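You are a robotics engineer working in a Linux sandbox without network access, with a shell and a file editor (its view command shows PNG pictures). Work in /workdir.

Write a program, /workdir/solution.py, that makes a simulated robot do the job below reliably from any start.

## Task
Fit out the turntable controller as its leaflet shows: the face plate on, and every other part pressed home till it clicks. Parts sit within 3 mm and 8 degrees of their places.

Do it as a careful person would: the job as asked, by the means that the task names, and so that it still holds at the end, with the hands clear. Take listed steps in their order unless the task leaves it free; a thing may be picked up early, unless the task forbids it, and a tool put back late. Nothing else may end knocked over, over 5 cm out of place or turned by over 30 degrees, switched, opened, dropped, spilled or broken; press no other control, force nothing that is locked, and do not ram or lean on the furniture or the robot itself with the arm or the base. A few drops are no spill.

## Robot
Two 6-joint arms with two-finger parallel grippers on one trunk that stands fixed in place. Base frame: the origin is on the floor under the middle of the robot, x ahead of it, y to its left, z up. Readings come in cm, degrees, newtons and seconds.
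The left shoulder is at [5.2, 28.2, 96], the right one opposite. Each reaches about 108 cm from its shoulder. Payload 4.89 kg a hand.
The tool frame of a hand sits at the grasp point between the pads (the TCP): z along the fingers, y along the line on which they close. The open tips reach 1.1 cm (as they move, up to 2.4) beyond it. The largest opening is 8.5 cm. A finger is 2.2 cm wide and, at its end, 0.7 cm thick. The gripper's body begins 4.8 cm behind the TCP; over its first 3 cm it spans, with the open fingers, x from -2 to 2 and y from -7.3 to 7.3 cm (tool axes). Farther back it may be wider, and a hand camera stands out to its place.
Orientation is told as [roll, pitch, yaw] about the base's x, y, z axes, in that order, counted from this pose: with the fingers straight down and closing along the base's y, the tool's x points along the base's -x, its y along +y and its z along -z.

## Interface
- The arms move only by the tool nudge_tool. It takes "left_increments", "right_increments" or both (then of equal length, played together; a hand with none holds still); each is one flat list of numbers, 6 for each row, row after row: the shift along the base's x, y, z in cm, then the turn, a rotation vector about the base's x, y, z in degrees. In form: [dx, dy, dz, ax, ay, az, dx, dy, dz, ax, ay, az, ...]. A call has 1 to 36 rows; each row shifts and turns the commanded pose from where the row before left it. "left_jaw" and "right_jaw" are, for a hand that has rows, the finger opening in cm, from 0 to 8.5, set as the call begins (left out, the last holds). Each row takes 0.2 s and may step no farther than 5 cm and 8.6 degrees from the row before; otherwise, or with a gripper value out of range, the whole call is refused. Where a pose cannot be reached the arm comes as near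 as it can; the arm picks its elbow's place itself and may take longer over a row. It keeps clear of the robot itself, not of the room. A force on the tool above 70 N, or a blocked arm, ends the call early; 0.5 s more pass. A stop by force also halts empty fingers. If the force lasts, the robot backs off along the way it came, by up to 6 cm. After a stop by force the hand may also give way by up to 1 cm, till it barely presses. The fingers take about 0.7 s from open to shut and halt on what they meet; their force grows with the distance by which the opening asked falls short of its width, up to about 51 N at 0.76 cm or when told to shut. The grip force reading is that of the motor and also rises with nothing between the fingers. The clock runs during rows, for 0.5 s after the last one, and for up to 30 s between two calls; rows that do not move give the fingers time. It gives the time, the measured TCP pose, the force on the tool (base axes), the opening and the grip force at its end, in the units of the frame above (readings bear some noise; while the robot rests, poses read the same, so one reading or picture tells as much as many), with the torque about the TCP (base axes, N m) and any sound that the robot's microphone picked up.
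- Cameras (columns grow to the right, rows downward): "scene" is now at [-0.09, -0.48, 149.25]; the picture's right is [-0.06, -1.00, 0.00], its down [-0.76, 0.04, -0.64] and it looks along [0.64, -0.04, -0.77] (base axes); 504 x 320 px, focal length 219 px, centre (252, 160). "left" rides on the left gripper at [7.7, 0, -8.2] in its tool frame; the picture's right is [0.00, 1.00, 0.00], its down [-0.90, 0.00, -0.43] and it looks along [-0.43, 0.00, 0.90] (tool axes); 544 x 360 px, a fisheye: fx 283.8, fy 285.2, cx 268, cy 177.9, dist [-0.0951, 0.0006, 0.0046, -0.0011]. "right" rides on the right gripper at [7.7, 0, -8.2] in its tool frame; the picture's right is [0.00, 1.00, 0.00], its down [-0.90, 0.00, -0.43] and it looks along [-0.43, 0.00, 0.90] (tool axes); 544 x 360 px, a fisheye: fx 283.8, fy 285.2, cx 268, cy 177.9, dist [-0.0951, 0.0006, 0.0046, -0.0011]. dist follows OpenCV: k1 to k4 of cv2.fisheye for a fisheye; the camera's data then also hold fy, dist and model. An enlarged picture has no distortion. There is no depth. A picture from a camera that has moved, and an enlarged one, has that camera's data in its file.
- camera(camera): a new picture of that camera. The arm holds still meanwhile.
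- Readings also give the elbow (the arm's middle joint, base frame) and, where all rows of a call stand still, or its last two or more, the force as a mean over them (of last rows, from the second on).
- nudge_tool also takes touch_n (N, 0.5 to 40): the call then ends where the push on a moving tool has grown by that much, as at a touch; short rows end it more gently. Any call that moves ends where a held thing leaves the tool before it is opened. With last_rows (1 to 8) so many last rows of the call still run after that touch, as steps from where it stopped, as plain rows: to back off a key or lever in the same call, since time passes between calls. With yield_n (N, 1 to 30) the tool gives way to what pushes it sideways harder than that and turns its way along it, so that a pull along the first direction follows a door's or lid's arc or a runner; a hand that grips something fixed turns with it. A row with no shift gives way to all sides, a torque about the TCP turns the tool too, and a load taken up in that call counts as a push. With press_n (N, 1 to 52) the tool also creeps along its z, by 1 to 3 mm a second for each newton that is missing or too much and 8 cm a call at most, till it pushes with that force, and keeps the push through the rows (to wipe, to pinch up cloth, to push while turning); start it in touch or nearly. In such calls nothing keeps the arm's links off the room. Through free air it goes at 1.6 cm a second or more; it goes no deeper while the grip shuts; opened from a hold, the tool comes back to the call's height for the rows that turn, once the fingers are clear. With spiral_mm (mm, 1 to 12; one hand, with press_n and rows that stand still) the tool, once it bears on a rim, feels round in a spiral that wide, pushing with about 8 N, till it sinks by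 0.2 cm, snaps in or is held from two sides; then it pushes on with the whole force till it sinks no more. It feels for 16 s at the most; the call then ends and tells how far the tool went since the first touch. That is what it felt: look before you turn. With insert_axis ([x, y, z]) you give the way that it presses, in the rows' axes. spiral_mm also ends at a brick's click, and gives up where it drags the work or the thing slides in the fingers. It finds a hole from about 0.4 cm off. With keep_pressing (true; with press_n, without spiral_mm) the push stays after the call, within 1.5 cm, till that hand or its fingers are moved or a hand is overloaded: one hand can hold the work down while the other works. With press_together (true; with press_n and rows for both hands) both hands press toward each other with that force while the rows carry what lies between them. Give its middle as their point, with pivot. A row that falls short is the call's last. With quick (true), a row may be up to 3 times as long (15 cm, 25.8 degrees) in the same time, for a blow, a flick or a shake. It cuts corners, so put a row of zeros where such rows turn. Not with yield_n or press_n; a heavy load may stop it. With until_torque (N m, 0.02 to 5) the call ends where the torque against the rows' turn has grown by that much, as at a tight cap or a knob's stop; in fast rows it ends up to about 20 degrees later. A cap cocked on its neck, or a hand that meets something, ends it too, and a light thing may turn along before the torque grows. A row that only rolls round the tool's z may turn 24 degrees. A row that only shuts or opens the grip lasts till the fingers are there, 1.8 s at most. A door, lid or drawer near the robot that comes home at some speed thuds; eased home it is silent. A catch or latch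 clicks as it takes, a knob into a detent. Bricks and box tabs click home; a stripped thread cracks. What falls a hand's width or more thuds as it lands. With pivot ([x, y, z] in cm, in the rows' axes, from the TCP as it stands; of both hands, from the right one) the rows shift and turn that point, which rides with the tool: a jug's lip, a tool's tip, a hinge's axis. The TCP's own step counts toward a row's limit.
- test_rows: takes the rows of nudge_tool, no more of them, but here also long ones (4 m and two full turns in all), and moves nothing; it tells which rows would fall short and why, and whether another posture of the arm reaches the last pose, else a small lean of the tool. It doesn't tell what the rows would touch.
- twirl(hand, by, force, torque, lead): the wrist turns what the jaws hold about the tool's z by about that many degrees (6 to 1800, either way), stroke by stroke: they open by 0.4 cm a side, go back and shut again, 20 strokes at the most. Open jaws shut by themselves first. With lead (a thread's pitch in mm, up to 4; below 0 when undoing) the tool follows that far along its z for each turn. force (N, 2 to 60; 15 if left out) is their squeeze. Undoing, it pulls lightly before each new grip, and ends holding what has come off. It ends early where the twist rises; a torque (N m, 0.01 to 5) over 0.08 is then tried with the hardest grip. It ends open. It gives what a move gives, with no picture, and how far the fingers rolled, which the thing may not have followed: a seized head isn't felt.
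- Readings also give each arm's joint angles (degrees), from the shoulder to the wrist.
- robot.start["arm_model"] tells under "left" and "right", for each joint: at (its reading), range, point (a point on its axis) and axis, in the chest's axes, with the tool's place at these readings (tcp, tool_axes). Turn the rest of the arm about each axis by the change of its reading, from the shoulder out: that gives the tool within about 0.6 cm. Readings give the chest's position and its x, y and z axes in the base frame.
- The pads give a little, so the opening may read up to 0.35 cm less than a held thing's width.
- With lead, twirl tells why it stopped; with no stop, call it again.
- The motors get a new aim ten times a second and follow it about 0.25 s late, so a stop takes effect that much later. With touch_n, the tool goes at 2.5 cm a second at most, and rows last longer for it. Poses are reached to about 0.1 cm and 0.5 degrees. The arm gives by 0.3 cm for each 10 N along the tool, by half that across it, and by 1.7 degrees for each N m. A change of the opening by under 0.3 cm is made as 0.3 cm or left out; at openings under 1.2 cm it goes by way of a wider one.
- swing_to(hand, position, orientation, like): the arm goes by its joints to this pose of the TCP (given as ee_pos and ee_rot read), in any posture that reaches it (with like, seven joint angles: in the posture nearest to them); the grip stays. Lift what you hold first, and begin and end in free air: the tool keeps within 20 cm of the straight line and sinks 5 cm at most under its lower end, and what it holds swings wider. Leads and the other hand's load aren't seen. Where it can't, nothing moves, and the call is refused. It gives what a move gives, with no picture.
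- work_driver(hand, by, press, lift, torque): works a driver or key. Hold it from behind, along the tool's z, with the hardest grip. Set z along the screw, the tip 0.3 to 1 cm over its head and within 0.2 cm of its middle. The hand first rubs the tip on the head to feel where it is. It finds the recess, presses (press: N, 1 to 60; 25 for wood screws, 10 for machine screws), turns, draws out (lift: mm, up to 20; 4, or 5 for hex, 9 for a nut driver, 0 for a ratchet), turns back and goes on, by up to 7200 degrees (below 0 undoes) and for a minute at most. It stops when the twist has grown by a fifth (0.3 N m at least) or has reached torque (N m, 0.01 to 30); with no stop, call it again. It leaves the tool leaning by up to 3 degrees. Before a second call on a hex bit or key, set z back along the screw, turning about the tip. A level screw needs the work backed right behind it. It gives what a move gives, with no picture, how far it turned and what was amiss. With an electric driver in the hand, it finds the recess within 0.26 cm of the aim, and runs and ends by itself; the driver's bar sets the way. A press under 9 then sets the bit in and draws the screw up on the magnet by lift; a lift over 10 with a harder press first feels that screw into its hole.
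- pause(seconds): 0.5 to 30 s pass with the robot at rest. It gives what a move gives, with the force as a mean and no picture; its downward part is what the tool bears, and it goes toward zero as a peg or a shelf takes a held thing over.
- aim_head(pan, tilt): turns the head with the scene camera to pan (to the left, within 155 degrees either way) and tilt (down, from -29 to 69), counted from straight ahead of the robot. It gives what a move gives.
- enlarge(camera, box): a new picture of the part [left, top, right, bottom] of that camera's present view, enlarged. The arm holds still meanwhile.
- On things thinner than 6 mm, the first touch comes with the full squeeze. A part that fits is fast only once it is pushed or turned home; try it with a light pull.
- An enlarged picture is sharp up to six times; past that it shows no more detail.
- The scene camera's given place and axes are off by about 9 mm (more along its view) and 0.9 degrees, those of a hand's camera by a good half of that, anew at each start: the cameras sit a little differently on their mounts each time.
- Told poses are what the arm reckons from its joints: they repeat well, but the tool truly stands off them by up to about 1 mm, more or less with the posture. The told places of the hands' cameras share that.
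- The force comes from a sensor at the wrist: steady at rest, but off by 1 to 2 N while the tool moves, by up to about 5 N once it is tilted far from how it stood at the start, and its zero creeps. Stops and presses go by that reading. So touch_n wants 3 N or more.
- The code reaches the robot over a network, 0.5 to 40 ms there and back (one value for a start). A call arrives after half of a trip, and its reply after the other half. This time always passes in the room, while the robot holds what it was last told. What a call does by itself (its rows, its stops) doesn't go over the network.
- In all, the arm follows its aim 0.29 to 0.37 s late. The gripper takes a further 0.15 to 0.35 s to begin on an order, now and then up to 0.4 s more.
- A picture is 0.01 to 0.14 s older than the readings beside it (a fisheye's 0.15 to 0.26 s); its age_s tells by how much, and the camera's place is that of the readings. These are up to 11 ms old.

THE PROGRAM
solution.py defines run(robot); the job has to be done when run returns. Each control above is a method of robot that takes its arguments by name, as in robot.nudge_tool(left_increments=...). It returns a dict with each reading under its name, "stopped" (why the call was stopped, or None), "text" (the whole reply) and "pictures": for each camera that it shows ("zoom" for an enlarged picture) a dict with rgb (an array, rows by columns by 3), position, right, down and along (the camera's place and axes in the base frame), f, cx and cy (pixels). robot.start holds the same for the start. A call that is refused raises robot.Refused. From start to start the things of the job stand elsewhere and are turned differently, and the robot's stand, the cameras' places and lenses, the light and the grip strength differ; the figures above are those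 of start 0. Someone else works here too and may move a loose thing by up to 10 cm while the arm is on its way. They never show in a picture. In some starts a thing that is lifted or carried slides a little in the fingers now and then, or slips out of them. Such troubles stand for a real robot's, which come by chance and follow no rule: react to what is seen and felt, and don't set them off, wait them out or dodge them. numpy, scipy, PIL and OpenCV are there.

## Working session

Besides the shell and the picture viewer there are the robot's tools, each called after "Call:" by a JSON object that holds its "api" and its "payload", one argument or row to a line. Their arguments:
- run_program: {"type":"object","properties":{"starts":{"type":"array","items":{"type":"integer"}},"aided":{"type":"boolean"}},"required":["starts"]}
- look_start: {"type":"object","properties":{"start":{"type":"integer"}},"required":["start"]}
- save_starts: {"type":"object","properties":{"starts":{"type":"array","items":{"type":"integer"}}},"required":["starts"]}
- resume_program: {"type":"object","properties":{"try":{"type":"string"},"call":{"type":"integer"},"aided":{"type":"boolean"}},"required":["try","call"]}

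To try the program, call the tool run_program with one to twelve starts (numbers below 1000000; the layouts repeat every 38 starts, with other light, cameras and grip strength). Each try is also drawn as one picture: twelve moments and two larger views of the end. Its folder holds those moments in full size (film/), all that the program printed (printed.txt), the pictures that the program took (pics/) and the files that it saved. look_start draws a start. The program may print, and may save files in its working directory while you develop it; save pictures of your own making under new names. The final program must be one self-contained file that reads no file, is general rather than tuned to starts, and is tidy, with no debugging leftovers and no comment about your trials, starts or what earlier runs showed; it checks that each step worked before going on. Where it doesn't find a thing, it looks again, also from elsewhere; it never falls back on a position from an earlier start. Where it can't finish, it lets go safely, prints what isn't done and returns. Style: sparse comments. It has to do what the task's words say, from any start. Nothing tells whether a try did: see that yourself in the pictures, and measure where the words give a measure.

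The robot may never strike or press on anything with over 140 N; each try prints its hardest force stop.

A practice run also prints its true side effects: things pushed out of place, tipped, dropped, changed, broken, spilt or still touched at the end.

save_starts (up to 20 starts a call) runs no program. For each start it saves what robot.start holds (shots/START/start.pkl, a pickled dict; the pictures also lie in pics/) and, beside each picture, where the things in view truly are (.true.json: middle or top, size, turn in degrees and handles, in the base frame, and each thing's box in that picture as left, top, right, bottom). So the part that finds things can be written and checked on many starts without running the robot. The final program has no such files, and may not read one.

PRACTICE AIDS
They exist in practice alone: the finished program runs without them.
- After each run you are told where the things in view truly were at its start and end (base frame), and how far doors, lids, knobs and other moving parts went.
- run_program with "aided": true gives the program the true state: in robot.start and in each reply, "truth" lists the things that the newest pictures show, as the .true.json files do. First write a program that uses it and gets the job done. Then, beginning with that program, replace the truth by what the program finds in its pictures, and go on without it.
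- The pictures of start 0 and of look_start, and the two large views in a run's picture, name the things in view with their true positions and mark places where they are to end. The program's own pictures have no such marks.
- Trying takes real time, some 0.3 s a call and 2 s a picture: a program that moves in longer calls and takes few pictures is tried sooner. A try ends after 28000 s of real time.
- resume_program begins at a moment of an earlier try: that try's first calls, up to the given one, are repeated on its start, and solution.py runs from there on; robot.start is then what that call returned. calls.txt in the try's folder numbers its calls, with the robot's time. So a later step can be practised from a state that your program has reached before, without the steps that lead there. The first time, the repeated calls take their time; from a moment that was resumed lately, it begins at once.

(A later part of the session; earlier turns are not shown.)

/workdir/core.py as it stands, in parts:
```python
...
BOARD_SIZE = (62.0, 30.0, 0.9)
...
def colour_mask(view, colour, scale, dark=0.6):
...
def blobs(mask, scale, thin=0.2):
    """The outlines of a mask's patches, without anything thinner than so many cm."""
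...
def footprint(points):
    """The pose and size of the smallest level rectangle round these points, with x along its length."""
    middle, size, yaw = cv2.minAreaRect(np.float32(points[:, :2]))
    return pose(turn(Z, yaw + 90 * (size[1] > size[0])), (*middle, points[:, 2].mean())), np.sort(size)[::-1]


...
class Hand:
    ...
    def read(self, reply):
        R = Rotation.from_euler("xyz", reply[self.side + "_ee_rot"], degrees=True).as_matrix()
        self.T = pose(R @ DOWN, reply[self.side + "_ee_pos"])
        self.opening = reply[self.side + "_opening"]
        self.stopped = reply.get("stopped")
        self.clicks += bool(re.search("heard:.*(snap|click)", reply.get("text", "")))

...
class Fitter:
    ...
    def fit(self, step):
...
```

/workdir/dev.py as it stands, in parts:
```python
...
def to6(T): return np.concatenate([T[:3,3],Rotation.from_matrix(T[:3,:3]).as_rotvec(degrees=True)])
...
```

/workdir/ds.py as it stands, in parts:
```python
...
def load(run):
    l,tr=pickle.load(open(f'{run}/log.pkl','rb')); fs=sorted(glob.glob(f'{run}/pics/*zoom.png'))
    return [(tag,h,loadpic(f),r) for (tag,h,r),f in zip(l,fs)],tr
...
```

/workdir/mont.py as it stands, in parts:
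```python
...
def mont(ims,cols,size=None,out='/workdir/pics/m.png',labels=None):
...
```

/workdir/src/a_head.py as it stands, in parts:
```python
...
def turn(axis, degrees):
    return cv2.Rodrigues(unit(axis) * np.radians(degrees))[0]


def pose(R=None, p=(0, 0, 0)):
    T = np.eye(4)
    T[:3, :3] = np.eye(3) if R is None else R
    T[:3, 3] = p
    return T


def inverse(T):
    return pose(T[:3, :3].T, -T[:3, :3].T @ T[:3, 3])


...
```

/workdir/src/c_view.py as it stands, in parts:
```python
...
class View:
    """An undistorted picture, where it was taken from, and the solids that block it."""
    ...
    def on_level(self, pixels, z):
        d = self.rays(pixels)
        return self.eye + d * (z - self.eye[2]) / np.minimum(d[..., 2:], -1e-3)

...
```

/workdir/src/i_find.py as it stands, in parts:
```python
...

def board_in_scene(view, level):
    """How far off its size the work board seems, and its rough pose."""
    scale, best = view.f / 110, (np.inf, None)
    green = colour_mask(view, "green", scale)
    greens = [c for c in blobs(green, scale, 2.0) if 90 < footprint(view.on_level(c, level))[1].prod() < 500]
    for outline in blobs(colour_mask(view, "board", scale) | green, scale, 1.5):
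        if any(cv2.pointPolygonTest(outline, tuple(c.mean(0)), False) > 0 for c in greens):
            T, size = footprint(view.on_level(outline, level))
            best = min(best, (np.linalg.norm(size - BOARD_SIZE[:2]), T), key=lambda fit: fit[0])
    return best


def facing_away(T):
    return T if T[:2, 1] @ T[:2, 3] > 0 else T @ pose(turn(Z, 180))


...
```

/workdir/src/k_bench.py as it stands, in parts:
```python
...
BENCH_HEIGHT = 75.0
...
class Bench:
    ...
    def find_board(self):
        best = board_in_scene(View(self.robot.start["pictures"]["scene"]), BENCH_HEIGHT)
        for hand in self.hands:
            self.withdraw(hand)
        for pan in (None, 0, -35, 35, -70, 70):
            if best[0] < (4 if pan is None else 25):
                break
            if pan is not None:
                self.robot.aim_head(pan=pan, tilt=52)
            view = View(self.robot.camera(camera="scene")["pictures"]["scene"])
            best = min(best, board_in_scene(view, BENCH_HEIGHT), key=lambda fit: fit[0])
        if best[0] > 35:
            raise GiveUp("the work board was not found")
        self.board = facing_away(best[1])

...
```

```bash
cd /workdir && cat src/l_plan.py x_log.py x_job.py x_drop.py lg.py tr.py dev.py build.py
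```

```text
# ---------------------------------------------------------------- planning a grasp

SHIFTS = np.array([(u, 0, s) for u in np.arange(-1.2, 1.21, 0.15) for s in np.arange(-0.6, 2.41, 0.1)])
LET_GO = 0.7


class Grip:
    """One way of turning the hand to a part, with all the places where the fingers could then sit."""

    def __init__(self, kind, R, width):
        self.R, self.width = R, width
        ends = abs(R[2, 1]) > 0.5
        middle = kind.middle if ends else np.mean(kind.grip) * Z
        half = np.minimum(kind.size / 2, 1.6)
        if ends:
            face = [(x, y, 0) for x in spaced(-half[0], half[0], 0.15) for y in spaced(-half[1], half[1], 0.15)]
            points, cell = 0.7 * np.array(face), 0.008
        elif kind.round:
            points, cell = np.outer(spaced(*kind.grip, 0.05), Z) - middle, 0.065
        else:
            way = np.abs(np.cross(R[:, 1], Z))
            face = [a * way + z * Z for a in spaced(-half @ way, half @ way, 0.15) for z in spaced(*kind.grip, 0.15)]
            points, cell = np.array(face) - middle, 0.0225
        on_pad = (points @ R)[None] - SHIFTS[:, None]
        area = cell * ((np.abs(on_pad[..., 0]) < 1.0) & (on_pad[..., 2] < -0.03)).sum(1)
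        useful = (area > 0.3) & (SHIFTS[:, 2] - ((kind.corners - middle) @ R[:, 2]).min() < 4.2)
        self.shifts = SHIFTS[useful]
        self.cost = 25 / np.minimum(area[useful], 3.5) + 3 * np.abs(self.shifts[:, 0])
        self.G = pose(R, middle - tip_reach(width) * R[:, 2])

    def at(self, i):
        """The tool's pose in the part's frame."""
        return self.G @ pose(p=self.shifts[i])

    def gaps(self, boxes, T, room, enough):
        """For each place of the fingers, how far these boxes of the tool stay from the room with the part at T."""
        tool = T @ self.G
        return clearance(moved(boxes, tool), room, self.shifts @ tool[:3, :3].T, enough)

    def fingers(self, margin):
        return np.vstack([finger_boxes(self.width)[::4], finger_boxes(self.width + margin)])


def grips(kind, up, steepest=66):
    """The grips on a part that come from above; up is the base's z in the part's frame."""
    closings = [X, -X, Y, -Y]
    if kind.round:
        first = unit(np.cross(Z, up)) if abs(up[2]) < 0.99 else X
        closings = [turn(Z, a) @ first for a in range(0, 360, 15)]
    for y in closings + [Z, -Z]:
        width = kind.size[np.abs(y).argmax()]
        if abs(y @ up) < 0.58 and width < 7:
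            for a in np.arange(0, 360, 7.5):
                z = turn(y, a) @ (X if abs(y[2]) > 0.5 else -Z)
                if angle(z, -up) < steepest:
                    yield np.column_stack([np.cross(y, z), y, z]), width


def sides(closing):
    """The sides that a part can be laid on while the fingers close along this line."""
    ways = [X, Y] if abs(closing[2]) > 0.5 else [np.cross(closing, Z)]
    return ways + [-way for way in ways]


def tight(gap, least, easy, weight):
    """The cost of a narrow gap."""
    return np.where(gap < least, np.inf, weight * np.clip((easy - gap) / (easy - least), 0, 1) ** 2)


def way_out(T):
    """The steepest way up that doesn't drag the fingers across what lies between them."""
    return unit(Z - T[2, 1] * T[:3, 1])


class Move:
    """A hand takes a part by a grasp, with its fingers open by gape, and brings it to a goal pose."""

    def __init__(self, hand, grasp, width, gape, goal, seated):
        self.hand, self.grasp, self.width, self.gape = hand, grasp, width, gape
        self.goal, self.seated = goal, seated


class Planner:
    """Finds the move that brings a part to its seat, or else to a better position on the board."""

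    def __init__(self, bench, part, seat, shunned):
        self.bench, self.part, self.kind, self.seat, self.shunned = bench, part, part.kind, seat, shunned
        self.room = np.vstack([bench.ground(), bench.standing()])
        self.clutter = bench.clutter(part)
        self.up = part.T[2, :3]
        self.turns = list(grips(self.kind, self.up))
        self.taken, self.tests = {}, 0

    def best(self):
        """The cheapest move that the arm can make. Each stage is worked out only when its turn may have come."""
        def stage(penalty, moves, *arguments):
            yield penalty + 20, None
            yield from ((penalty + max(cost, 20), move) for cost, move in moves(*arguments))

        stands, detour = self.up[2] > 0.9, 130 + 120 * self.part.shifts
        stages = [stage(0, self.to_seat, 0, 16), stage(20, self.to_seat, 16, 39),
                  stage(detour if stands else 50, self.to_board, [Z]),
                  stage(detour + 60 * stands, self.to_board, None), stage(detour + 80, self.to_board, [-Z])]
        moves = heapq.merge(*stages, key=lambda entry: entry[0])
        return next((move for _, move in moves if move and self.feasible(move)), None)

    def taking(self, n):
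        """A grip, and for each place of the fingers the cost of taking the part so and the opening for that."""
        if n not in self.taken:
            grip, T = Grip(self.kind, *self.turns[n]), self.part.T
            cost, gape = np.full(len(grip.shifts), np.inf), 0
            tool = T @ grip.G
            if len(cost) and any(Posture(hand.side, tool).ok for hand in self.bench.hands):
                base = grip.cost + tight(grip.gaps(HAND_BODY, T, self.room, 2), 0.5, 2, 15)
                base += tight(grip.gaps(HAND_BODY, T, self.clutter, 1), -2, 0.6, 150)
                base += 0.15 * angle(tool[:3, 2], -Z) + 25 * abs(tool[2, 1])
                base += sum(60 for R in self.shunned if np.linalg.norm(R - tool[:3, :3]) < 0.5)
                costs = [base + extra + tight(grip.gaps(grip.fingers(margin), T, self.room, 0.5), 0.04, 0.35, 14)
                         + tight(grip.gaps(grip.fingers(margin), T, self.clutter, 0.6), -1.2, 0.5, 250)
                         for margin, extra in ((1.7, 0), (0.8, 10))]
                cost, gape = np.minimum(*costs), grip.width + np.where(costs[0] <= costs[1], 1.7, 0.8)
            self.taken[n] = grip, cost, gape
        return self.taken[n]

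    def reaching(self, hand, T):
        """The cost of a hand's posture at pose T."""
        arm = Posture(hand.side, T)
        if not arm.ok or not Posture(hand.side, shifted(T, 9 * Z)).ok:
            return np.inf
        return 0.3 * max(abs(arm.wrist[2]) - 140, 0) + max(28 - arm.stretch, arm.stretch - 78, 0)

    def hands_for(self, grasp):
        tool = self.part.T @ grasp
        for hand in self.bench.hands:
            cost = self.reaching(hand, tool)
            if cost < np.inf and clearance(body_boxes(hand.side, tool), self.room)[0] > 0.45:
                yield hand, cost + 12 * (hand is not self.bench.hand), Posture(hand.side, tool).wrist

    def to_seat(self, least, most):
        spins = range(0, 360, 15) if self.kind.round else (0,) if self.part.name == "face plate" else (0, 180)
        options, known = [], {}
        for n, (R, _) in enumerate(self.turns):
            lean = angle(R[:, 2], -Z)
            if not least <= lean < most or abs(R[2, 1]) > 0.5 or self.taking(n)[1].min(initial=np.inf) == np.inf:
                continue
            grip, taking, gape = self.taking(n)
            for goal in (self.seat @ pose(turn(Z, spin)) for spin in spins):
                key = tuple(np.round((goal @ grip.G)[:3].ravel(), 2) + 0.0)
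                if key not in known:
                    known[key] = (tight(grip.gaps(grip.fingers(LET_GO), goal, self.room, 0.6), 0.1, 0.45, 20)
                                  + tight(grip.gaps(HAND_BODY, goal, self.room, 2), 0.5, 2, 15))
                cost = taking + known[key] + 1.2 * lean if len(known[key]) == len(taking) else taking + np.inf
                i = cost.argmin()
                if cost[i] < np.inf:
                    options.append((cost[i], grip.at(i), grip.width, gape[i], goal))
        moves, best = [], np.inf
        for cost, grasp, width, gape, goal in sorted(options, key=lambda option: option[0]):
            if len(moves) > 40 and cost > best + 15:
                break
            for hand, effort, wrist in self.hands_for(grasp):
                effort += self.reaching(hand, goal @ grasp)
                effort += 0.02 * np.linalg.norm(wrist - Posture(hand.side, goal @ grasp).wrist)
                effort += 0.01 * np.linalg.norm(wrist - Posture(hand.side, hand.T).wrist)
                if effort < np.inf:
                    moves.append((cost + effort, Move(hand, grasp, width, gape, goal, True)))
                    best = min(best, cost + effort)
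        return sorted(moves, key=lambda entry: entry[0])

    def to_board(self, ups):
        """Moves that set the part down on a free spot, with one of these directions upward, or else on its side."""
        floor, options = box((0, 0, -5), (200, 200, 10)), []
        for n, (R, _) in enumerate(self.turns):
            for up in ups or sides(R[:, 1]):
                lean = angle(R[:, 2], -up)
                if lean > 66 or self.taking(n)[1].min(initial=np.inf) == np.inf:
                    continue
                grip, taking, gape = self.taking(n)
                rest = pose(swing(up, Z))
                rest[:3, 3] = -carry(rest, self.kind.middle) * (1, 1, 0) - lowest(self.kind, rest) * Z
                squat = carry(rest, self.kind.corners)[:, 2].max() < min(self.kind.size[:2]) * 1.3
                cost = taking + 0.15 * lean + tight(grip.gaps(HAND_BODY, rest, floor, 2), 0.5, 2, 15)
                cost += tight(grip.gaps(grip.fingers(0)[:6], rest, floor, 0.5), -0.35 if squat else 0.03, 0.3, 22)
                i = cost.argmin()
                if cost[i] < np.inf:
                    options += [(cost[i] + effort, hand, grip.at(i), grip.width, gape[i], rest, wrist)
                                for hand, effort, wrist in self.hands_for(grip.at(i))]
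        spots = self.free_spots() if options else []
        for cost, hand, grasp, width, gape, rest, wrist in sorted(options, key=lambda option: option[0])[:25]:
            goals = []
            for dislike, spot in spots:
                for goal in (pose(turn(Z, yaw), spot) @ rest for yaw in range(0, 360, 20)):
                    arm = Posture(hand.side, goal @ grasp)
                    if arm.ok:
                        goals.append((dislike + 0.03 * np.linalg.norm(arm.wrist - wrist), goal))
            goals = (goal for _, goal in sorted(goals, key=lambda entry: entry[0]))
            goals = (goal for goal in goals if self.roomy(hand, goal @ grasp, width + 2) and self.can_go_on(goal))
            for _, goal in zip(range(2), goals):
                yield cost, Move(hand, grasp, width, gape, goal, False)

    def roomy(self, hand, T, opening):
        if self.reaching(hand, T) > 4:
            return False
        boxes = hand.boxes(T, opening)
        return clearance(boxes, self.clutter)[0] > 0.6 and clearance(boxes, self.room[2:])[0] > 1.2

    def can_go_on(self, goal):
        """Whether a part that is laid on its side there could next be taken from its top end, to be stood up."""
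        if abs(goal[2, 2]) > 0.5:
            return True
        R = upright(np.degrees(np.arctan2(-goal[1, 2], -goal[0, 2])), -35)
        T = pose(R, carry(goal, self.kind.middle) - 2 * R[:, 2])
        return any(self.roomy(hand, T, self.kind.size[0] + 2) for hand in self.bench.hands)

    def free_spots(self):
        """Places on the board with room round them, and how ill each would serve."""
        bench = self.bench
        spots = carry(bench.board, [(x, y, 0) for x in range(-27, 28, 2) for y in range(-11, 12, 2)])
        others = np.vstack([bench.standing(), self.clutter])
        room = clearance(box((0, 0, 1.5), (0.1, 0.1, 1)), others, spots, 9) - self.kind.radius
        base = min((hand.base for hand in bench.hands), key=lambda base: np.linalg.norm(base - self.seat[:3, 3]))
        far = np.linalg.norm((spots - base)[:, :2], axis=1)
        dislike = -3 * np.minimum(room, 5) + 0.5 * np.maximum(np.maximum(far - 82, 38 - far), 0)
        dislike += 0.08 * (np.linalg.norm(spots - self.part.point, axis=1) + np.linalg.norm(spots - self.seat[:3, 3], axis=1))
        chosen = []
        for i in np.argsort(dislike):
            if room[i] > 1.5 and len(chosen) < 14 and all(np.linalg.norm(spots[i] - s) > 4.5 for _, s in chosen):
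                chosen.append((dislike[i], spots[i]))
        return chosen

    def feasible(self, move):
        """Whether the arm stays clear on its way down to both ends, and can go from one to the other."""
        bench, hand = self.bench, move.hand
        take, put = self.part.T @ move.grasp, move.goal @ move.grasp
        rise = np.array([1.2, 3, 5.5])[:, None]
        for T, opening, way in ((take, move.gape, way_out(take)), (put, move.width + LET_GO, Z)):
            if clearance(body_boxes(hand.side, T), self.room, np.vstack([0 * Z, rise * way])).min() < 0.45:
                return False
            if clearance(moved(finger_boxes(opening), T), self.room, rise * way).min() < 0.05:
                return False
        above = [bench.over(hand, T, OPEN) for T in (take, shifted(put, 4 * Z))]
        across = next(bench.routes(hand, *above), None)
        there = next(bench.routes(hand, bench.over(hand, hand.T), above[0]), None)
        if across is None or there is None or self.tests > 30:
            return False
        self.tests += 1
        bench.use(hand)
        there = next(bench.routes(hand, bench.over(hand, hand.T), above[0]), there)
        return hand.can(there + [take] * 3 + above[:1] * 3 + across + [put])
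import pickle,time,traceback
LOG=[]; NPIC=[0]; SEEN={}
class Spy:
    def __init__(s,r): s._r=r; s.start=r.start; s.Refused=r.Refused; s.n=0; s.t=0; s.last=r.start; s.truth=[]
    def __getattr__(s,k):
        f=getattr(s._r,k)
        def call(**a):
            r=f(**a); s.n+=1; s.t=r.get('t',s.t); s.last=r; s.truth=r.get('truth',s.truth) or s.truth
            for t in r.get('truth',[]): SEEN[(t['name'],round(t['centre'][0]/1.5),round(t['centre'][1]/1.5))]=t
            if k=='nudge_tool':
                h='left' if 'left_increments' in a else 'right'
                extra=[l for l in r['text'].split('\n') if not l.startswith(('left_','right_','chest','head','t:','left joints','right joints'))]+[q for q in r if 'sound' in q]
                LOG.append(('move',s.n,s.t,h,len(a[h+'_increments'])//6,{q:v for q,v in a.items() if 'incr' not in q},r[h+'_ee_pos'],r[h+'_ee_rot'],r[h+'_wrist_force'],r[h+'_opening'],r['stopped'],extra))
            if k=='test_rows' and 'short' in r['text']: LOG.append(('note',s.n,s.t,'short',r['text'][:200]))
            return r
        return call
SPY=[None]
def note(*a): LOG.append(('note',SPY[0].n,SPY[0].t,*a))
def pack(v): return dict(n=v.n,T=v.T.copy(),told=v.told,f=v.f,centre=v.centre,cast=v.cast,blockers=list(v.blockers))
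_vi=View.__init__
def _init(s,*a,**k): _vi(s,*a,**k); s.n=SPY[0].n
View.__init__=_init
def plain(x):
    if isinstance(x,View): return pack(x)
    if isinstance(x,(list,tuple)): return [plain(y) for y in x]
    if isinstance(x,Kind): return next(n for n in KINDS if KINDS[n] is x)
    if isinstance(x,Shape): return next((n for n in KINDS if KINDS[n].shape is x),'assembly')
    if isinstance(x,Part): return dict(name=x.name,colour=x.colour,point=x.point,T=x.T)
    if isinstance(x,Hand): return x.side
    if isinstance(x,Step): return x.name
    if isinstance(x,np.ndarray): return x.copy()
    if isinstance(x,(int,float,str,bool,type(None),np.floating,np.bool_)): return x
    return str(type(x))
def watch(owner,name):
    f=owner[name] if isinstance(owner,dict) else getattr(owner,name)
    def g(*a,**k):
        before=plain(a); n=SPY[0].n; t0=time.process_time()
        try: r=f(*a,**k)
        except BaseException as e: LOG.append(('call',SPY[0].n,SPY[0].t,name,before,repr(e),n,0)); raise
        LOG.append(('call',SPY[0].n,SPY[0].t,name,before,plain(r),n,time.process_time()-t0)); return r
    owner.__setitem__(name,g) if isinstance(owner,dict) else setattr(owner,name,g)
for _n in('read_part','read_plate','calibration','find_leaflet','find_chassis','sightings','board_in_scene'): watch(globals(),_n)
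watch(Bench,'inspect')
def logged(f):
    def run(robot):
        SPY[0]=Spy(robot)
        try: f(SPY[0])
        except Exception: traceback.print_exc()
        finally: pickle.dump((LOG,list(SEEN.values())),open('log.pkl','wb')); print('calls',SPY[0].n,'t',SPY[0].t,'cpu',round(time.process_time()))
    return run
watch(globals(),'firm_match'); watch(globals(),'overlap'); watch(globals(),'fallen_at')
for _n in('confirm','pick','check_load','set_down','insert','line_up','push','recover','fits_at'): watch(Fitter,_n)
def state(b): return dict(board=b.board,chassis=b.chassis,leaflet=b.leaflet,cloth=b.cloth,loose=plain(b.loose),fitted=plain(b.fitted),hands=[h.T for h in b.hands],hand=b.hand.side)
_best=Planner.best
def best(s):
    t0=time.process_time(); st=state(s.bench); m=_best(s)
    note('plan',s.part.name,s.part.T,m and dict(hand=m.hand.side,grasp=m.grasp,width=m.width,gape=m.gape,goal=m.goal,seated=m.seated),time.process_time()-t0,st,s.seat,s.part.shifts,list(s.shunned)); return m
Planner.best=best
_sv=Bench.survey
def survey(b): _sv(b); note('map',b.board,b.chassis,b.leaflet,b.cloth,plain(b.loose))
Bench.survey=survey
_rv=Bench.review
def review(b):
    v=_rv(b); note('review',{n:dict(pack(w),chassis=w.chassis) for n,w in v.items()},state(b)); return v
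Bench.review=review
_sc=Bench.search_chassis
def search_chassis(b,name,views):
    rec={n:dict(pack(w),chassis=w.chassis) for n,w in b.record.items()}; now={n:dict(pack(w),chassis=w.chassis) for n,w in views.items()}; n0=SPY[0].n
    r=_sc(b,name,views); note('search',name,rec,now,state(b),r,n0,[t for t in SPY[0].truth]); return r
Bench.search_chassis=search_chassis
_ck=Fitter.check
def check(f,part,step,clicked,pushed):
    got=[]; _m=globals()['match']
    def m(*a,**k):
        r=_m(*a,**k)
        if a[0] is step.kind.shape and len(got)<3: got.append((np.round(step.misplaced(inverse(f.bench.chassis)@r[0]),2),round(r[1],2)))
        return r
    globals()['match']=m
    try: r=_ck(f,part,step,clicked,pushed)
    finally: globals()['match']=_m
    note('check',step.name,clicked,pushed,r,max(got,key=lambda g:g[1])); return r
Fitter.check=check
run=logged(run)
# test harness: lets the part go at a random moment over the chassis, once per step
_rng=np.random.default_rng(); ARM=[0,None]
_ins=Fitter.insert
def insert(f,move,step):
    ARM[:]=(0,f.bench)
    if not getattr(step,'dropped',0): ARM[0]=int(_rng.integers(1,22))
    try: return _ins(f,move,step)
    except Slipped: step.dropped=1; raise
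    finally: ARM[0]=0
Fitter.insert=insert
_send=Hand.send
def send(h,rows,jaw=None,**o):
    if ARM[0] and h.load:
        p=h.T[:3,3].copy()
        for i,row in enumerate(rows):
            p=p+np.array(row[:3]); ARM[0]-=bool(ARM[1].on_chassis(p,0.5))
            if not ARM[0] or 'press_n' in o:
                ARM[0]=0; part,h.load=h.load,None
                if i>1: _send(h,rows[:i-1])
                _send(h,rows[max(i-1,0):i+1]+[STILL]*2,h.opening+.8); h.load=part; note('DROP',part.name); raise Slipped
    return _send(h,rows,jaw,**o)
Hand.send=send
from dev import *
import glob,os,sys
NM={'fuse carrier':'fuse carrier','timer module':'timer','fluted knob':'knob','red lamp lens':'lens','orange relay':'relay','short terminal plug':'short plug','long terminal plug':'long plug','round capacitor':'capacitor','face plate':'face plate'}
class Run:
    def __init__(s,d):
        s.d=d if os.path.exists(d) else sorted(glob.glob(f'runs/*_start{d}'))[-1]; s.log,s.truth=pickle.load(open(s.d+'/log.pkl','rb'))
        fs=sorted((f for f in glob.glob(s.d+'/pics/*.png') if not os.path.basename(f).startswith('000')),key=lambda f:int(os.path.basename(f).split('_')[0]))
        ns=[int(l.split()[0]) for l in open(s.d+'/calls.txt') if l.split()[3] in('camera','enlarge')]
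        if len(ns)!=len(fs): print('pics',len(fs),'calls',len(ns))
        s.pics=dict(zip(ns,fs))
    def view(s,p):
        v=View(loadpic(s.pics[p['n']]),np.eye(4),p['blockers'],p['cast']); v.T=p['T']; v.n=p['n']; return v
    def calls(s,name): return [e for e in s.log if e[0]=='call' and e[3]==name]
    def notes(s,name): return [e for e in s.log if e[0]=='note' and e[3]==name]
    def near(s,p): return min((t for t in s.truth if t['name'] in NM),key=lambda t:np.linalg.norm(np.array(t['centre'])-p))
    def G(s,n): return next((pose(turn(Z,t['yaw']),(*t['centre'][:2],t['foot_top_z'][0])) for t in s.truth if t['name']==n),None)
    def im(s,n): return cv2.imread(s.pics[n])
def survey_report(r,full=False):
    print('==',r.d)
    for e in r.calls('calibration'): print(' calib n',e[1],'t',e[2],to6(e[5][0]).round(2),'misfit %.3f'%e[5][2])
    for e in r.notes('map')[:1]:
        for n,T in zip(('blue work board','controller chassis','controller leaflet'),e[4:7]):
            if r.G(n) is not None: print(' ',n[-7:],T is not None and to6(inverse(r.G(n))@T)[[0,1,2,5]].round(2),end='')
        print(' cloth',len(e[7]))
    last=None; got=[]
    for e in r.log:
        if e[0]=='move' and e[10]: print('  stop',e[1],e[3],e[10],e[6])
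        if e[0]=='call' and e[3] in('read_part','read_plate'): last=e
        if e[0]=='call' and e[3]=='inspect':
            p=e[4][1]; t=r.near(p['point']); dist=np.linalg.norm(p['point']-t['centre']); R=last and last[5]
            if e[5] and R:
                sc,n,T=R[0]; k=KINDS[n]; off=carry(T,k.middle)-t['centre']; got.append(t); nv=len(last[4][1 if last[3]=='read_part' else 0])
                bad=n!=NM[t['name']] or np.abs(off).max()>.25 or abs(angle(T[:3,2],Z)-t['tilt'])>4 or lead(R)<.1 and n!='face plate' or sc<.25
                if full or bad or nv>2: print(f"  n{e[1]} {t['name'][:12]:12} {n:12} views {nv} sc {sc:.2f} lead {lead(R):.2f} tilt {angle(T[:3,2],Z):.0f}/{t['tilt']}",off.round(2),'BAD' if bad else '')
            else: print(f"  n{e[6]}-{e[1]} dropped {p['colour']}",p['point'].round(1),t['name'],'%.1f'%dist,R and '%.2f'%R[0][0])
            last=None
    for t in r.truth:
        if t['name'] in NM and not any(np.linalg.norm(np.subtract(t['centre'],g['centre']))<1 for g in got): print('  MISSED',t)
if __name__=='__main__':
    for d in sys.argv[1:]: survey_report(Run(d))
from lg import *
def trace(r,a=0,b=10**9,moves=True):
    for e in r.log:
        if not a<=e[1]<=b: continue
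        if e[0]=='move':
            if moves or (e[10] and 'touch_n' not in e[5]) or any('heard' in l for l in e[11]):
                ex=[l[:60] if l.startswith('heard') else l.split('): ')[-1][:34] for l in e[11]]
                print(f"{e[1]} {e[2]:.0f} {e[3][0]}{e[4]}",' '.join(f'{k.split("_")[-1] if "jaw" in k else k}={round(v,2) if isinstance(v,float) else v}' for k,v in e[5].items() if k!='insert_axis'),np.array(e[6]).round(2),np.array(e[7]).round(0),'F',np.array(e[8]).round(0),'w',e[9],*ex)
        elif e[0]=='note':
            if e[3]=='plan':
                m=e[6]; T=e[5]
                print(f"{e[1]} PLAN {e[4]} at",T[:3,3].round(1),'tilt %.0f'%angle(T[:3,2],Z),m and (m['hand'],'lean %.0f/%.0f'%(angle((T@m['grasp'])[:3,2],-Z),angle((m['goal']@m['grasp'])[:3,2],-Z)),'w %.1f'%m['width'],'gape %.1f'%m['gape'],'seat' if m['seated'] else 'board %.0f'%angle(m['goal'][:3,2],Z),m['goal'][:3,3].round(1)),'cpu %.1f'%e[7])
            elif e[3]=='map': print(e[1],'MAP',[(p['colour'][:3],*p['point'][:2].round(0).astype(int).tolist()) for p in e[8]])
            elif e[3]=='review': pass
            elif e[3]=='search': print(e[1],'SEARCH',e[4],e[8])
            else: print(e[1],'NOTE',*[x.round(2) if isinstance(x,np.ndarray) else x for x in e[3:]])
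        elif e[3]=='firm_match':
            if moves: print(f"{e[1]}   match {e[4][0]}",(to6(pose(e[5][0][:3,:3]@e[4][1][:3,:3].T,e[5][0][:3,3]-e[4][1][:3,3]))).round(2),'%.2f'%e[5][1])
        elif e[3] in('read_part','read_plate'):
            R=e[5]
            if moves and R: print(f"{e[1]}   read {R[0][1]} sc {R[0][0]:.2f} lead {lead(R):.2f} tilt {angle(R[0][2][:3,2],Z):.0f}",carry(R[0][2],KINDS[R[0][1]].middle).round(2))
        elif e[3]=='inspect': print(e[6],e[1],'inspect',e[4][1]['colour'],e[4][1]['point'].round(1),e[5])
        elif e[3] in('check_chassis','check_load','overlap','sightings','find_leaflet','board_in_scene','find_chassis'):
            if moves and e[3]=='overlap': print(e[1],'  overlap %.2f'%e[5])
        elif e[3]=='calibration': print(e[1],'calib',to6(e[5][0]).round(2),'%.3f'%e[5][2])
        elif moves or e[5] is False or e[3] in('recover','push') or (e[5] is None and e[3]!='set_down') or isinstance(e[5],str): print(e[6],e[1],e[3],e[5] if not isinstance(e[5],(np.ndarray,list,dict)) else '')
if __name__=='__main__':
    r=Run(sys.argv[1])
    if len(sys.argv)>2: trace(r,int(sys.argv[2]),int(sys.argv[3]))
    else: trace(r,moves=False)
from core import *
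import pickle,json,mont
from scipy.optimize import least_squares
np.set_printoptions(precision=3,suppress=True,linewidth=170)
def draw(view,items,up=1):
    im=view.rgb[:,:,::-1].copy()
    if up!=1: im=cv2.resize(im,None,fx=up,fy=up,interpolation=cv2.INTER_CUBIC)
    for it in items:
        sh,T=it[:2]; col=it[2] if len(it)>2 else (0,0,255)
        e=Edges(sh,T,view,2)
        for p in e.pixels: cv2.circle(im,tuple(np.round(((p+.5)*up-.5)*8).astype(int)),8,col,-1,cv2.LINE_AA,3)
    return im
def v6(x): return pose(Rotation.from_rotvec(x[3:6],degrees=True).as_matrix(),x[:3])
def to6(T): return np.concatenate([T[:3,3],Rotation.from_matrix(T[:3,:3]).as_rotvec(degrees=True)])
def loadpic(path):
    d=json.load(open(path[:-4]+'.json')); d={k:(np.array(v) if isinstance(v,list) else v) for k,v in d.items()}; d['rgb']=cv2.imread(path)[:,:,::-1]; return d
import glob,sys
src='\n'.join(open(f).read().rstrip('\n')+'\n' for f in sorted(glob.glob('/workdir/src/?_*.py')))
open('/workdir/core.py','w').write(src)
if len(sys.argv)>1:
    extra=''.join('\n\n'+open(f).read() for f in sys.argv[1:] if f!='final')
    open('/workdir/solution.py','w').write(src+extra)
```

Call:
{"api": "save_starts", "payload": {
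  "starts": [100,101,102,103,104,105,106,107,108,109,110,111,112,113,114,115,116,117,118,119]
}}

```text
shots/100: start.pkl, pics/000_scene.true.json, pics/000_right.true.json, pics/000_left.true.json
shots/101: start.pkl, pics/000_scene.true.json, pics/000_right.true.json, pics/000_left.true.json
shots/102: start.pkl, pics/000_scene.true.json, pics/000_right.true.json, pics/000_left.true.json
shots/103: start.pkl, pics/000_scene.true.json, pics/000_right.true.json, pics/000_left.true.json
shots/104: start.pkl, pics/000_scene.true.json, pics/000_right.true.json, pics/000_left.true.json
shots/105: start.pkl, pics/000_scene.true.json, pics/000_right.true.json, pics/000_left.true.json
shots/106: start.pkl, pics/000_scene.true.json, pics/000_right.true.json, pics/000_left.true.json
shots/107: start.pkl, pics/000_scene.true.json, pics/000_right.true.json, pics/000_left.true.json
shots/108: start.pkl, pics/000_scene.true.json, pics/000_right.true.json, pics/000_left.true.json
shots/109: start.pkl, pics/000_scene.true.json, pics/000_right.true.json, pics/000_left.true.json
shots/110: start.pkl, pics/000_scene.true.json, pics/000_right.true.json, pics/000_left.true.json
shots/111: start.pkl, pics/000_scene.true.json, pics/000_right.true.json, pics/000_left.true.json
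shots/112: start.pkl, pics/000_scene.true.json, pics/000_right.true.json, pics/000_left.true.json
shots/113: start.pkl, pics/000_scene.true.json, pics/000_right.true.json, pics/000_left.true.json
shots/114: start.pkl, pics/000_scene.true.json, pics/000_right.true.json, pics/000_left.true.json
shots/115: start.pkl, pics/000_scene.true.json, pics/000_right.true.json, pics/000_left.true.json
shots/116: start.pkl, pics/000_scene.true.json, pics/000_right.true.json, pics/000_left.true.json
shots/117: start.pkl, pics/000_scene.true.json, pics/000_right.true.json, pics/000_left.true.json
shots/118: start.pkl, pics/000_scene.true.json, pics/000_right.true.json, pics/000_left.true.json
shots/119: start.pkl, pics/000_scene.true.json, pics/000_right.true.json, pics/000_left.true.json
```

Call:
{"api": "save_starts", "payload": {
  "starts": [120,121,122,123,124,125,126,127,128,129,130,131,132,133,134,135,136,137,138,139]
}}

```text
shots/120: start.pkl, pics/000_scene.true.json, pics/000_right.true.json, pics/000_left.true.json
shots/121: start.pkl, pics/000_scene.true.json, pics/000_right.true.json, pics/000_left.true.json
shots/122: start.pkl, pics/000_scene.true.json, pics/000_right.true.json, pics/000_left.true.json
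shots/123: start.pkl, pics/000_scene.true.json, pics/000_right.true.json, pics/000_left.true.json
shots/124: start.pkl, pics/000_scene.true.json, pics/000_right.true.json, pics/000_left.true.json
shots/125: start.pkl, pics/000_scene.true.json, pics/000_right.true.json, pics/000_left.true.json
shots/126: start.pkl, pics/000_scene.true.json, pics/000_right.true.json, pics/000_left.true.json
shots/127: start.pkl, pics/000_scene.true.json, pics/000_right.true.json, pics/000_left.true.json
shots/128: start.pkl, pics/000_scene.true.json, pics/000_right.true.json, pics/000_left.true.json
shots/129: start.pkl, pics/000_scene.true.json, pics/000_right.true.json, pics/000_left.true.json
shots/130: start.pkl, pics/000_scene.true.json, pics/000_right.true.json, pics/000_left.true.json
shots/131: start.pkl, pics/000_scene.true.json, pics/000_right.true.json, pics/000_left.true.json
shots/132: start.pkl, pics/000_scene.true.json, pics/000_right.true.json, pics/000_left.true.json
shots/133: start.pkl, pics/000_scene.true.json, pics/000_right.true.json, pics/000_left.true.json
shots/134: start.pkl, pics/000_scene.true.json, pics/000_right.true.json, pics/000_left.true.json
shots/135: start.pkl, pics/000_scene.true.json, pics/000_right.true.json, pics/000_left.true.json
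shots/136: start.pkl, pics/000_scene.true.json, pics/000_right.true.json, pics/000_left.true.json
shots/137: start.pkl, pics/000_scene.true.json, pics/000_right.true.json, pics/000_left.true.json
shots/138: start.pkl, pics/000_scene.true.json, pics/000_right.true.json, pics/000_left.true.json
shots/139: start.pkl, pics/000_scene.true.json, pics/000_right.true.json, pics/000_left.true.json
```

```bash
cd /workdir; ls shots/4 shots/4/pics; cat mont.py
```

```text
shots/4:
pics
start.pkl

shots/4/pics:
000_left.json
000_left.png
000_left.true.json
000_right.json
000_right.png
000_right.true.json
000_scene.json
000_scene.png
000_scene.true.json
import sys,cv2,numpy as np
def mont(ims,cols,size=None,out='/workdir/pics/m.png',labels=None):
    if size is None: size=(max(i.shape[1] for i in ims),max(i.shape[0] for i in ims))
    T=[]
    for k,i in enumerate(ims):
        s=min(size[0]/i.shape[1],size[1]/i.shape[0]); j=cv2.resize(i,(int(i.shape[1]*s),int(i.shape[0]*s)),interpolation=cv2.INTER_AREA if s<1 else cv2.INTER_LINEAR)
        t=np.zeros((size[1],size[0],3),np.uint8); t[:j.shape[0],:j.shape[1]]=j
        if labels: cv2.putText(t,str(labels[k]),(3,14),0,0.45,(0,255,255),1)
        T.append(t)
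    while len(T)%cols: T.append(np.zeros_like(T[0]))
    cv2.imwrite(out,np.vstack([np.hstack(T[i:i+cols]) for i in range(0,len(T),cols)]))
if __name__=='__main__':
    cols=int(sys.argv[1]); w=int(sys.argv[2]); fs=sys.argv[3:]
    ims=[cv2.imread(f) for f in fs]
    mont(ims,cols,(w,int(w*ims[0].shape[0]/ims[0].shape[1])),labels=[f.split('/')[-1][:-4] for f in fs])
```

```bash
cd /workdir && python3 build.py && python3 - <<'E'
from dev import *
import glob
print(json.load(open('shots/4/pics/000_scene.true.json')))[:1] if 0 else None
t=json.load(open('shots/4/pics/000_scene.true.json')); print(type(t), (t if isinstance(t,list) else list(t.items()))[:2])
ims=[cv2.imread(f'shots/{n}/pics/000_scene.png') for n in [4]+list(range(100,119))]
mont.mont(ims,4,(378,240),labels=[4]+list(range(100,119)))
E
```

```text
<class 'dict'> [('time_s', 0.0), ('things', [{'name': 'controller chassis', 'centre': [65.4, -0.8, 78.0], 'size': [21.0, 14.4, 6.2], 'yaw': -45.0, 'tilt': 0, 'foot_top_z': [74.9, 81.0], 'box': [217, 127, 279, 178]}, {'name': 'face plate', 'centre': [43.8, 4.4, 75.6], 'size': [19.2, 4.0, 1.5], 'yaw': -45.0, 'tilt': 0, 'foot_top_z': [74.9, 76.4], 'box': [211, 178, 259, 223]}, {'name': 'orange relay', 'centre': [54.8, 25.3, 76.0], 'size': [2.8, 2.2, 4.2], 'yaw': -172.0, 'tilt': 90, 'foot_top_z': [74.9, 77.1], 'box': [173, 170, 185, 180]}, {'name': 'fuse carrier', 'centre': [83.5, -14.1, 75.5], 'size': [2.6, 1.2, 2.4], 'yaw': -59.0, 'tilt': 90, 'foot_top_z': [74.9, 76.1], 'box': [274, 118, 281, 124]}, {'name': 'fuse carrier', 'centre': [71.9, -17.8, 75.5], 'size': [2.6, 1.2, 2.4], 'yaw': -54.0, 'tilt': 90, 'foot_top_z': [74.9, 76.1], 'box': [285, 136, 293, 143]}, {'name': 'short terminal plug', 'centre': [50.7, 23.9, 75.5], 'size': [1.7, 1.3, 2.4], 'yaw': -38.0, 'tilt':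 90, 'foot_top_z': [74.9, 76.2], 'box': [178, 181, 186, 189]}, {'name': 'long terminal plug', 'centre': [52.7, 17.0, 75.5], 'size': [3.2, 1.3, 2.4], 'yaw': 1.0, 'tilt': 90, 'foot_top_z': [74.9, 76.2], 'box': [198, 175, 205, 184]}, {'name': 'timer module', 'centre': [94.8, -12.8, 75.6], 'size': [4.6, 1.5, 3.0], 'yaw': 138.0, 'tilt': 90, 'foot_top_z': [74.9, 76.4], 'box': [267, 100, 277, 109]}, {'name': 'round capacitor', 'centre': [42.4, 14.3, 76.1], 'size': [2.5, 2.5, 3.9], 'yaw': -24.0, 'tilt': 90, 'foot_top_z': [74.9, 77.4], 'box': [202, 196, 210, 210]}, {'name': 'fluted knob', 'centre': [62.0, -19.0, 75.7], 'size': [2.2, 2.2, 1.6], 'yaw': 158.0, 'tilt': 0, 'foot_top_z': [74.9, 76.5]}, {'name': 'fluted knob', 'centre': [71.8, -25.5, 75.7], 'size': [2.2, 2.2, 1.6], 'yaw': 11.0, 'tilt': 0, 'foot_top_z': [74.9, 76.5]}, {'name': 'red lamp lens', 'centre': [86.5, -3.9, 75.7], 'size': [1.7, 1.7, 1.6], 'yaw': 85.0, 'tilt': 0, 'foot_top_z': [74.9, 76.5]}, {'name': 'purple cloth', 'centre': [62.9, 36.4, 75.6], 'corners': [[64.4, 23.2, 74.1], [72.3, 29.2, 74.3], [60.8, 49.6, 74.5], [55.0, 49.0, 74.7]], 'top_z': 80.1, 'own_corners': [[55.4, 46.1, 74.1], [67.6, 40.6, 74.1], [63.1, 26.2, 74.1], [59.9, 26.9, 74.1]], 'lies_open': 0.26, 'box': [116, 142, 189, 179]}, {'name': 'blue work board', 'centre': [64.0, -2.2, 74.4], 'size': [62.0, 30.0, 0.9], 'yaw': -45.0, 'tilt': 0, 'foot_top_z': [74.0, 74.9], 'box': [165, 106, 327, 237]}])]
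```

View /workdir/pics/m.png

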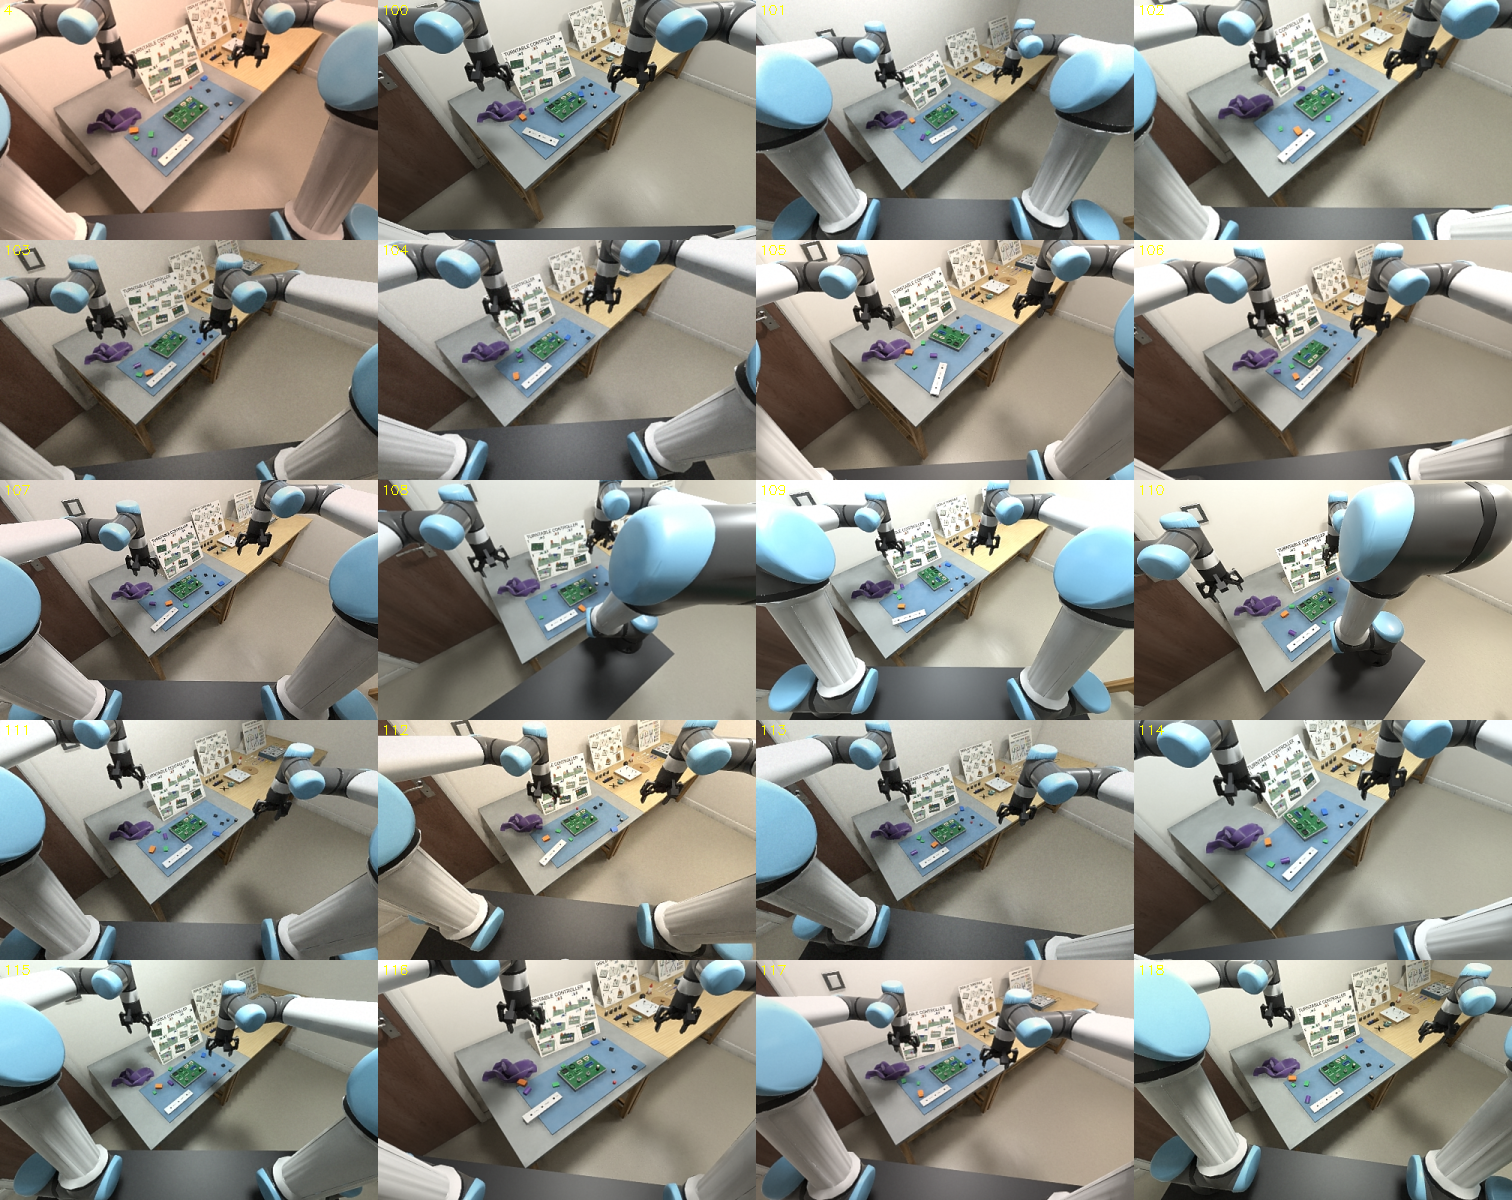

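```bash
cd /workdir && python3 - <<'E'
import re
p='src/i_find.py'; s=open(p).read()
old=s[s.index('def board_in_scene'):s.index('def facing_away')]
new='''def board_in_scene(picture, level):
    """How far off its size the work board seems, and its rough pose; the camera's cast is not known."""
    view, best = View(picture), (np.inf, None)
    scale = view.f / 110
    for view.cast in np.mgrid[-0.2:0.21:0.1, -0.2:0.21:0.1].reshape(2, -1).T:
        green = colour_mask(view, "green", scale)
        greens = [c for c in blobs(green, scale, 2.0) if 90 < footprint(view.on_level(c, level))[1].prod() < 500]
        for outline in blobs(colour_mask(view, "board", scale) | green, scale, 1.5):
            if any(cv2.pointPolygonTest(outline, tuple(c.mean(0)), False) > 0 for c in greens):
                T, size = footprint(view.on_level(outline, level))
                misfit = np.linalg.norm(size - BOARD_SIZE[:2]) + 5 * np.linalg.norm(view.cast)
                best = min(best, (misfit, T), key=lambda fit: fit[0])
    return best


'''
s=s.replace(old,new); open(p,'w').write(s)
p='src/k_bench.py'; s=open(p).read()
s=s.replace('best = board_in_scene(View(self.robot.start["pictures"]["scene"]), BENCH_HEIGHT)','best = board_in_scene(self.robot.start["pictures"]["scene"], BENCH_HEIGHT)')
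s=s.replace('''            view = View(self.robot.camera(camera="scene")["pictures"]["scene"])
            best = min(best, board_in_scene(view, BENCH_HEIGHT), key=lambda fit: fit[0])''','''            picture = self.robot.camera(camera="scene")["pictures"]["scene"]
            best = min(best, board_in_scene(picture, BENCH_HEIGHT), key=lambda fit: fit[0])''')
open(p,'w').write(s)
E
python3 build.py && cat > v1.py <<'E'
from dev import *
import glob,time
out=[]
for d in sorted(glob.glob('shots/*'),key=lambda d:int(d.split('/')[1])):
    st=pickle.load(open(d+'/start.pkl','rb')); t=[t for t in json.load(open(d+'/pics/000_scene.true.json'))['things'] if t['name']=='blue work board']
    t0=time.time(); m,T=board_in_scene(st['pictures']['scene'],75.)
    if not t: print(d,'no truth',m); continue
    G=pose(turn(Z,t[0]['yaw']),(*t[0]['centre'][:2],74.9))
    e=to6(inverse(G)@facing_away(T))[[0,1,5]] if T is not None else np.full(3,np.nan)
    if not(m<4 and np.abs(e).max()<3): print(d,'%.1f'%m,e.round(1))
    out.append(e)
print(len(out),time.time()-t0)
E
python3 v1.py
```

```text
shots/8 4.2 [0.7 2.8 1.5]
shots/13 no truth 3.8650450461683494
shots/20 1.7 [-2.7 -3.1  0.5]
shots/100 no truth 2.979197973943088
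shots/104 2.3 [-1.5  3.9 -0.2]
shots/105 no truth 4.27763392252127
shots/109 4.1 [-2.9  0.9  0.2]
shots/110 10.1 [ 0.7  2.  38. ]
shots/111 no truth 1.2637069404192256
shots/122 4.8 [0.3 3.9 0.6]
74 0.5952041149139404
```

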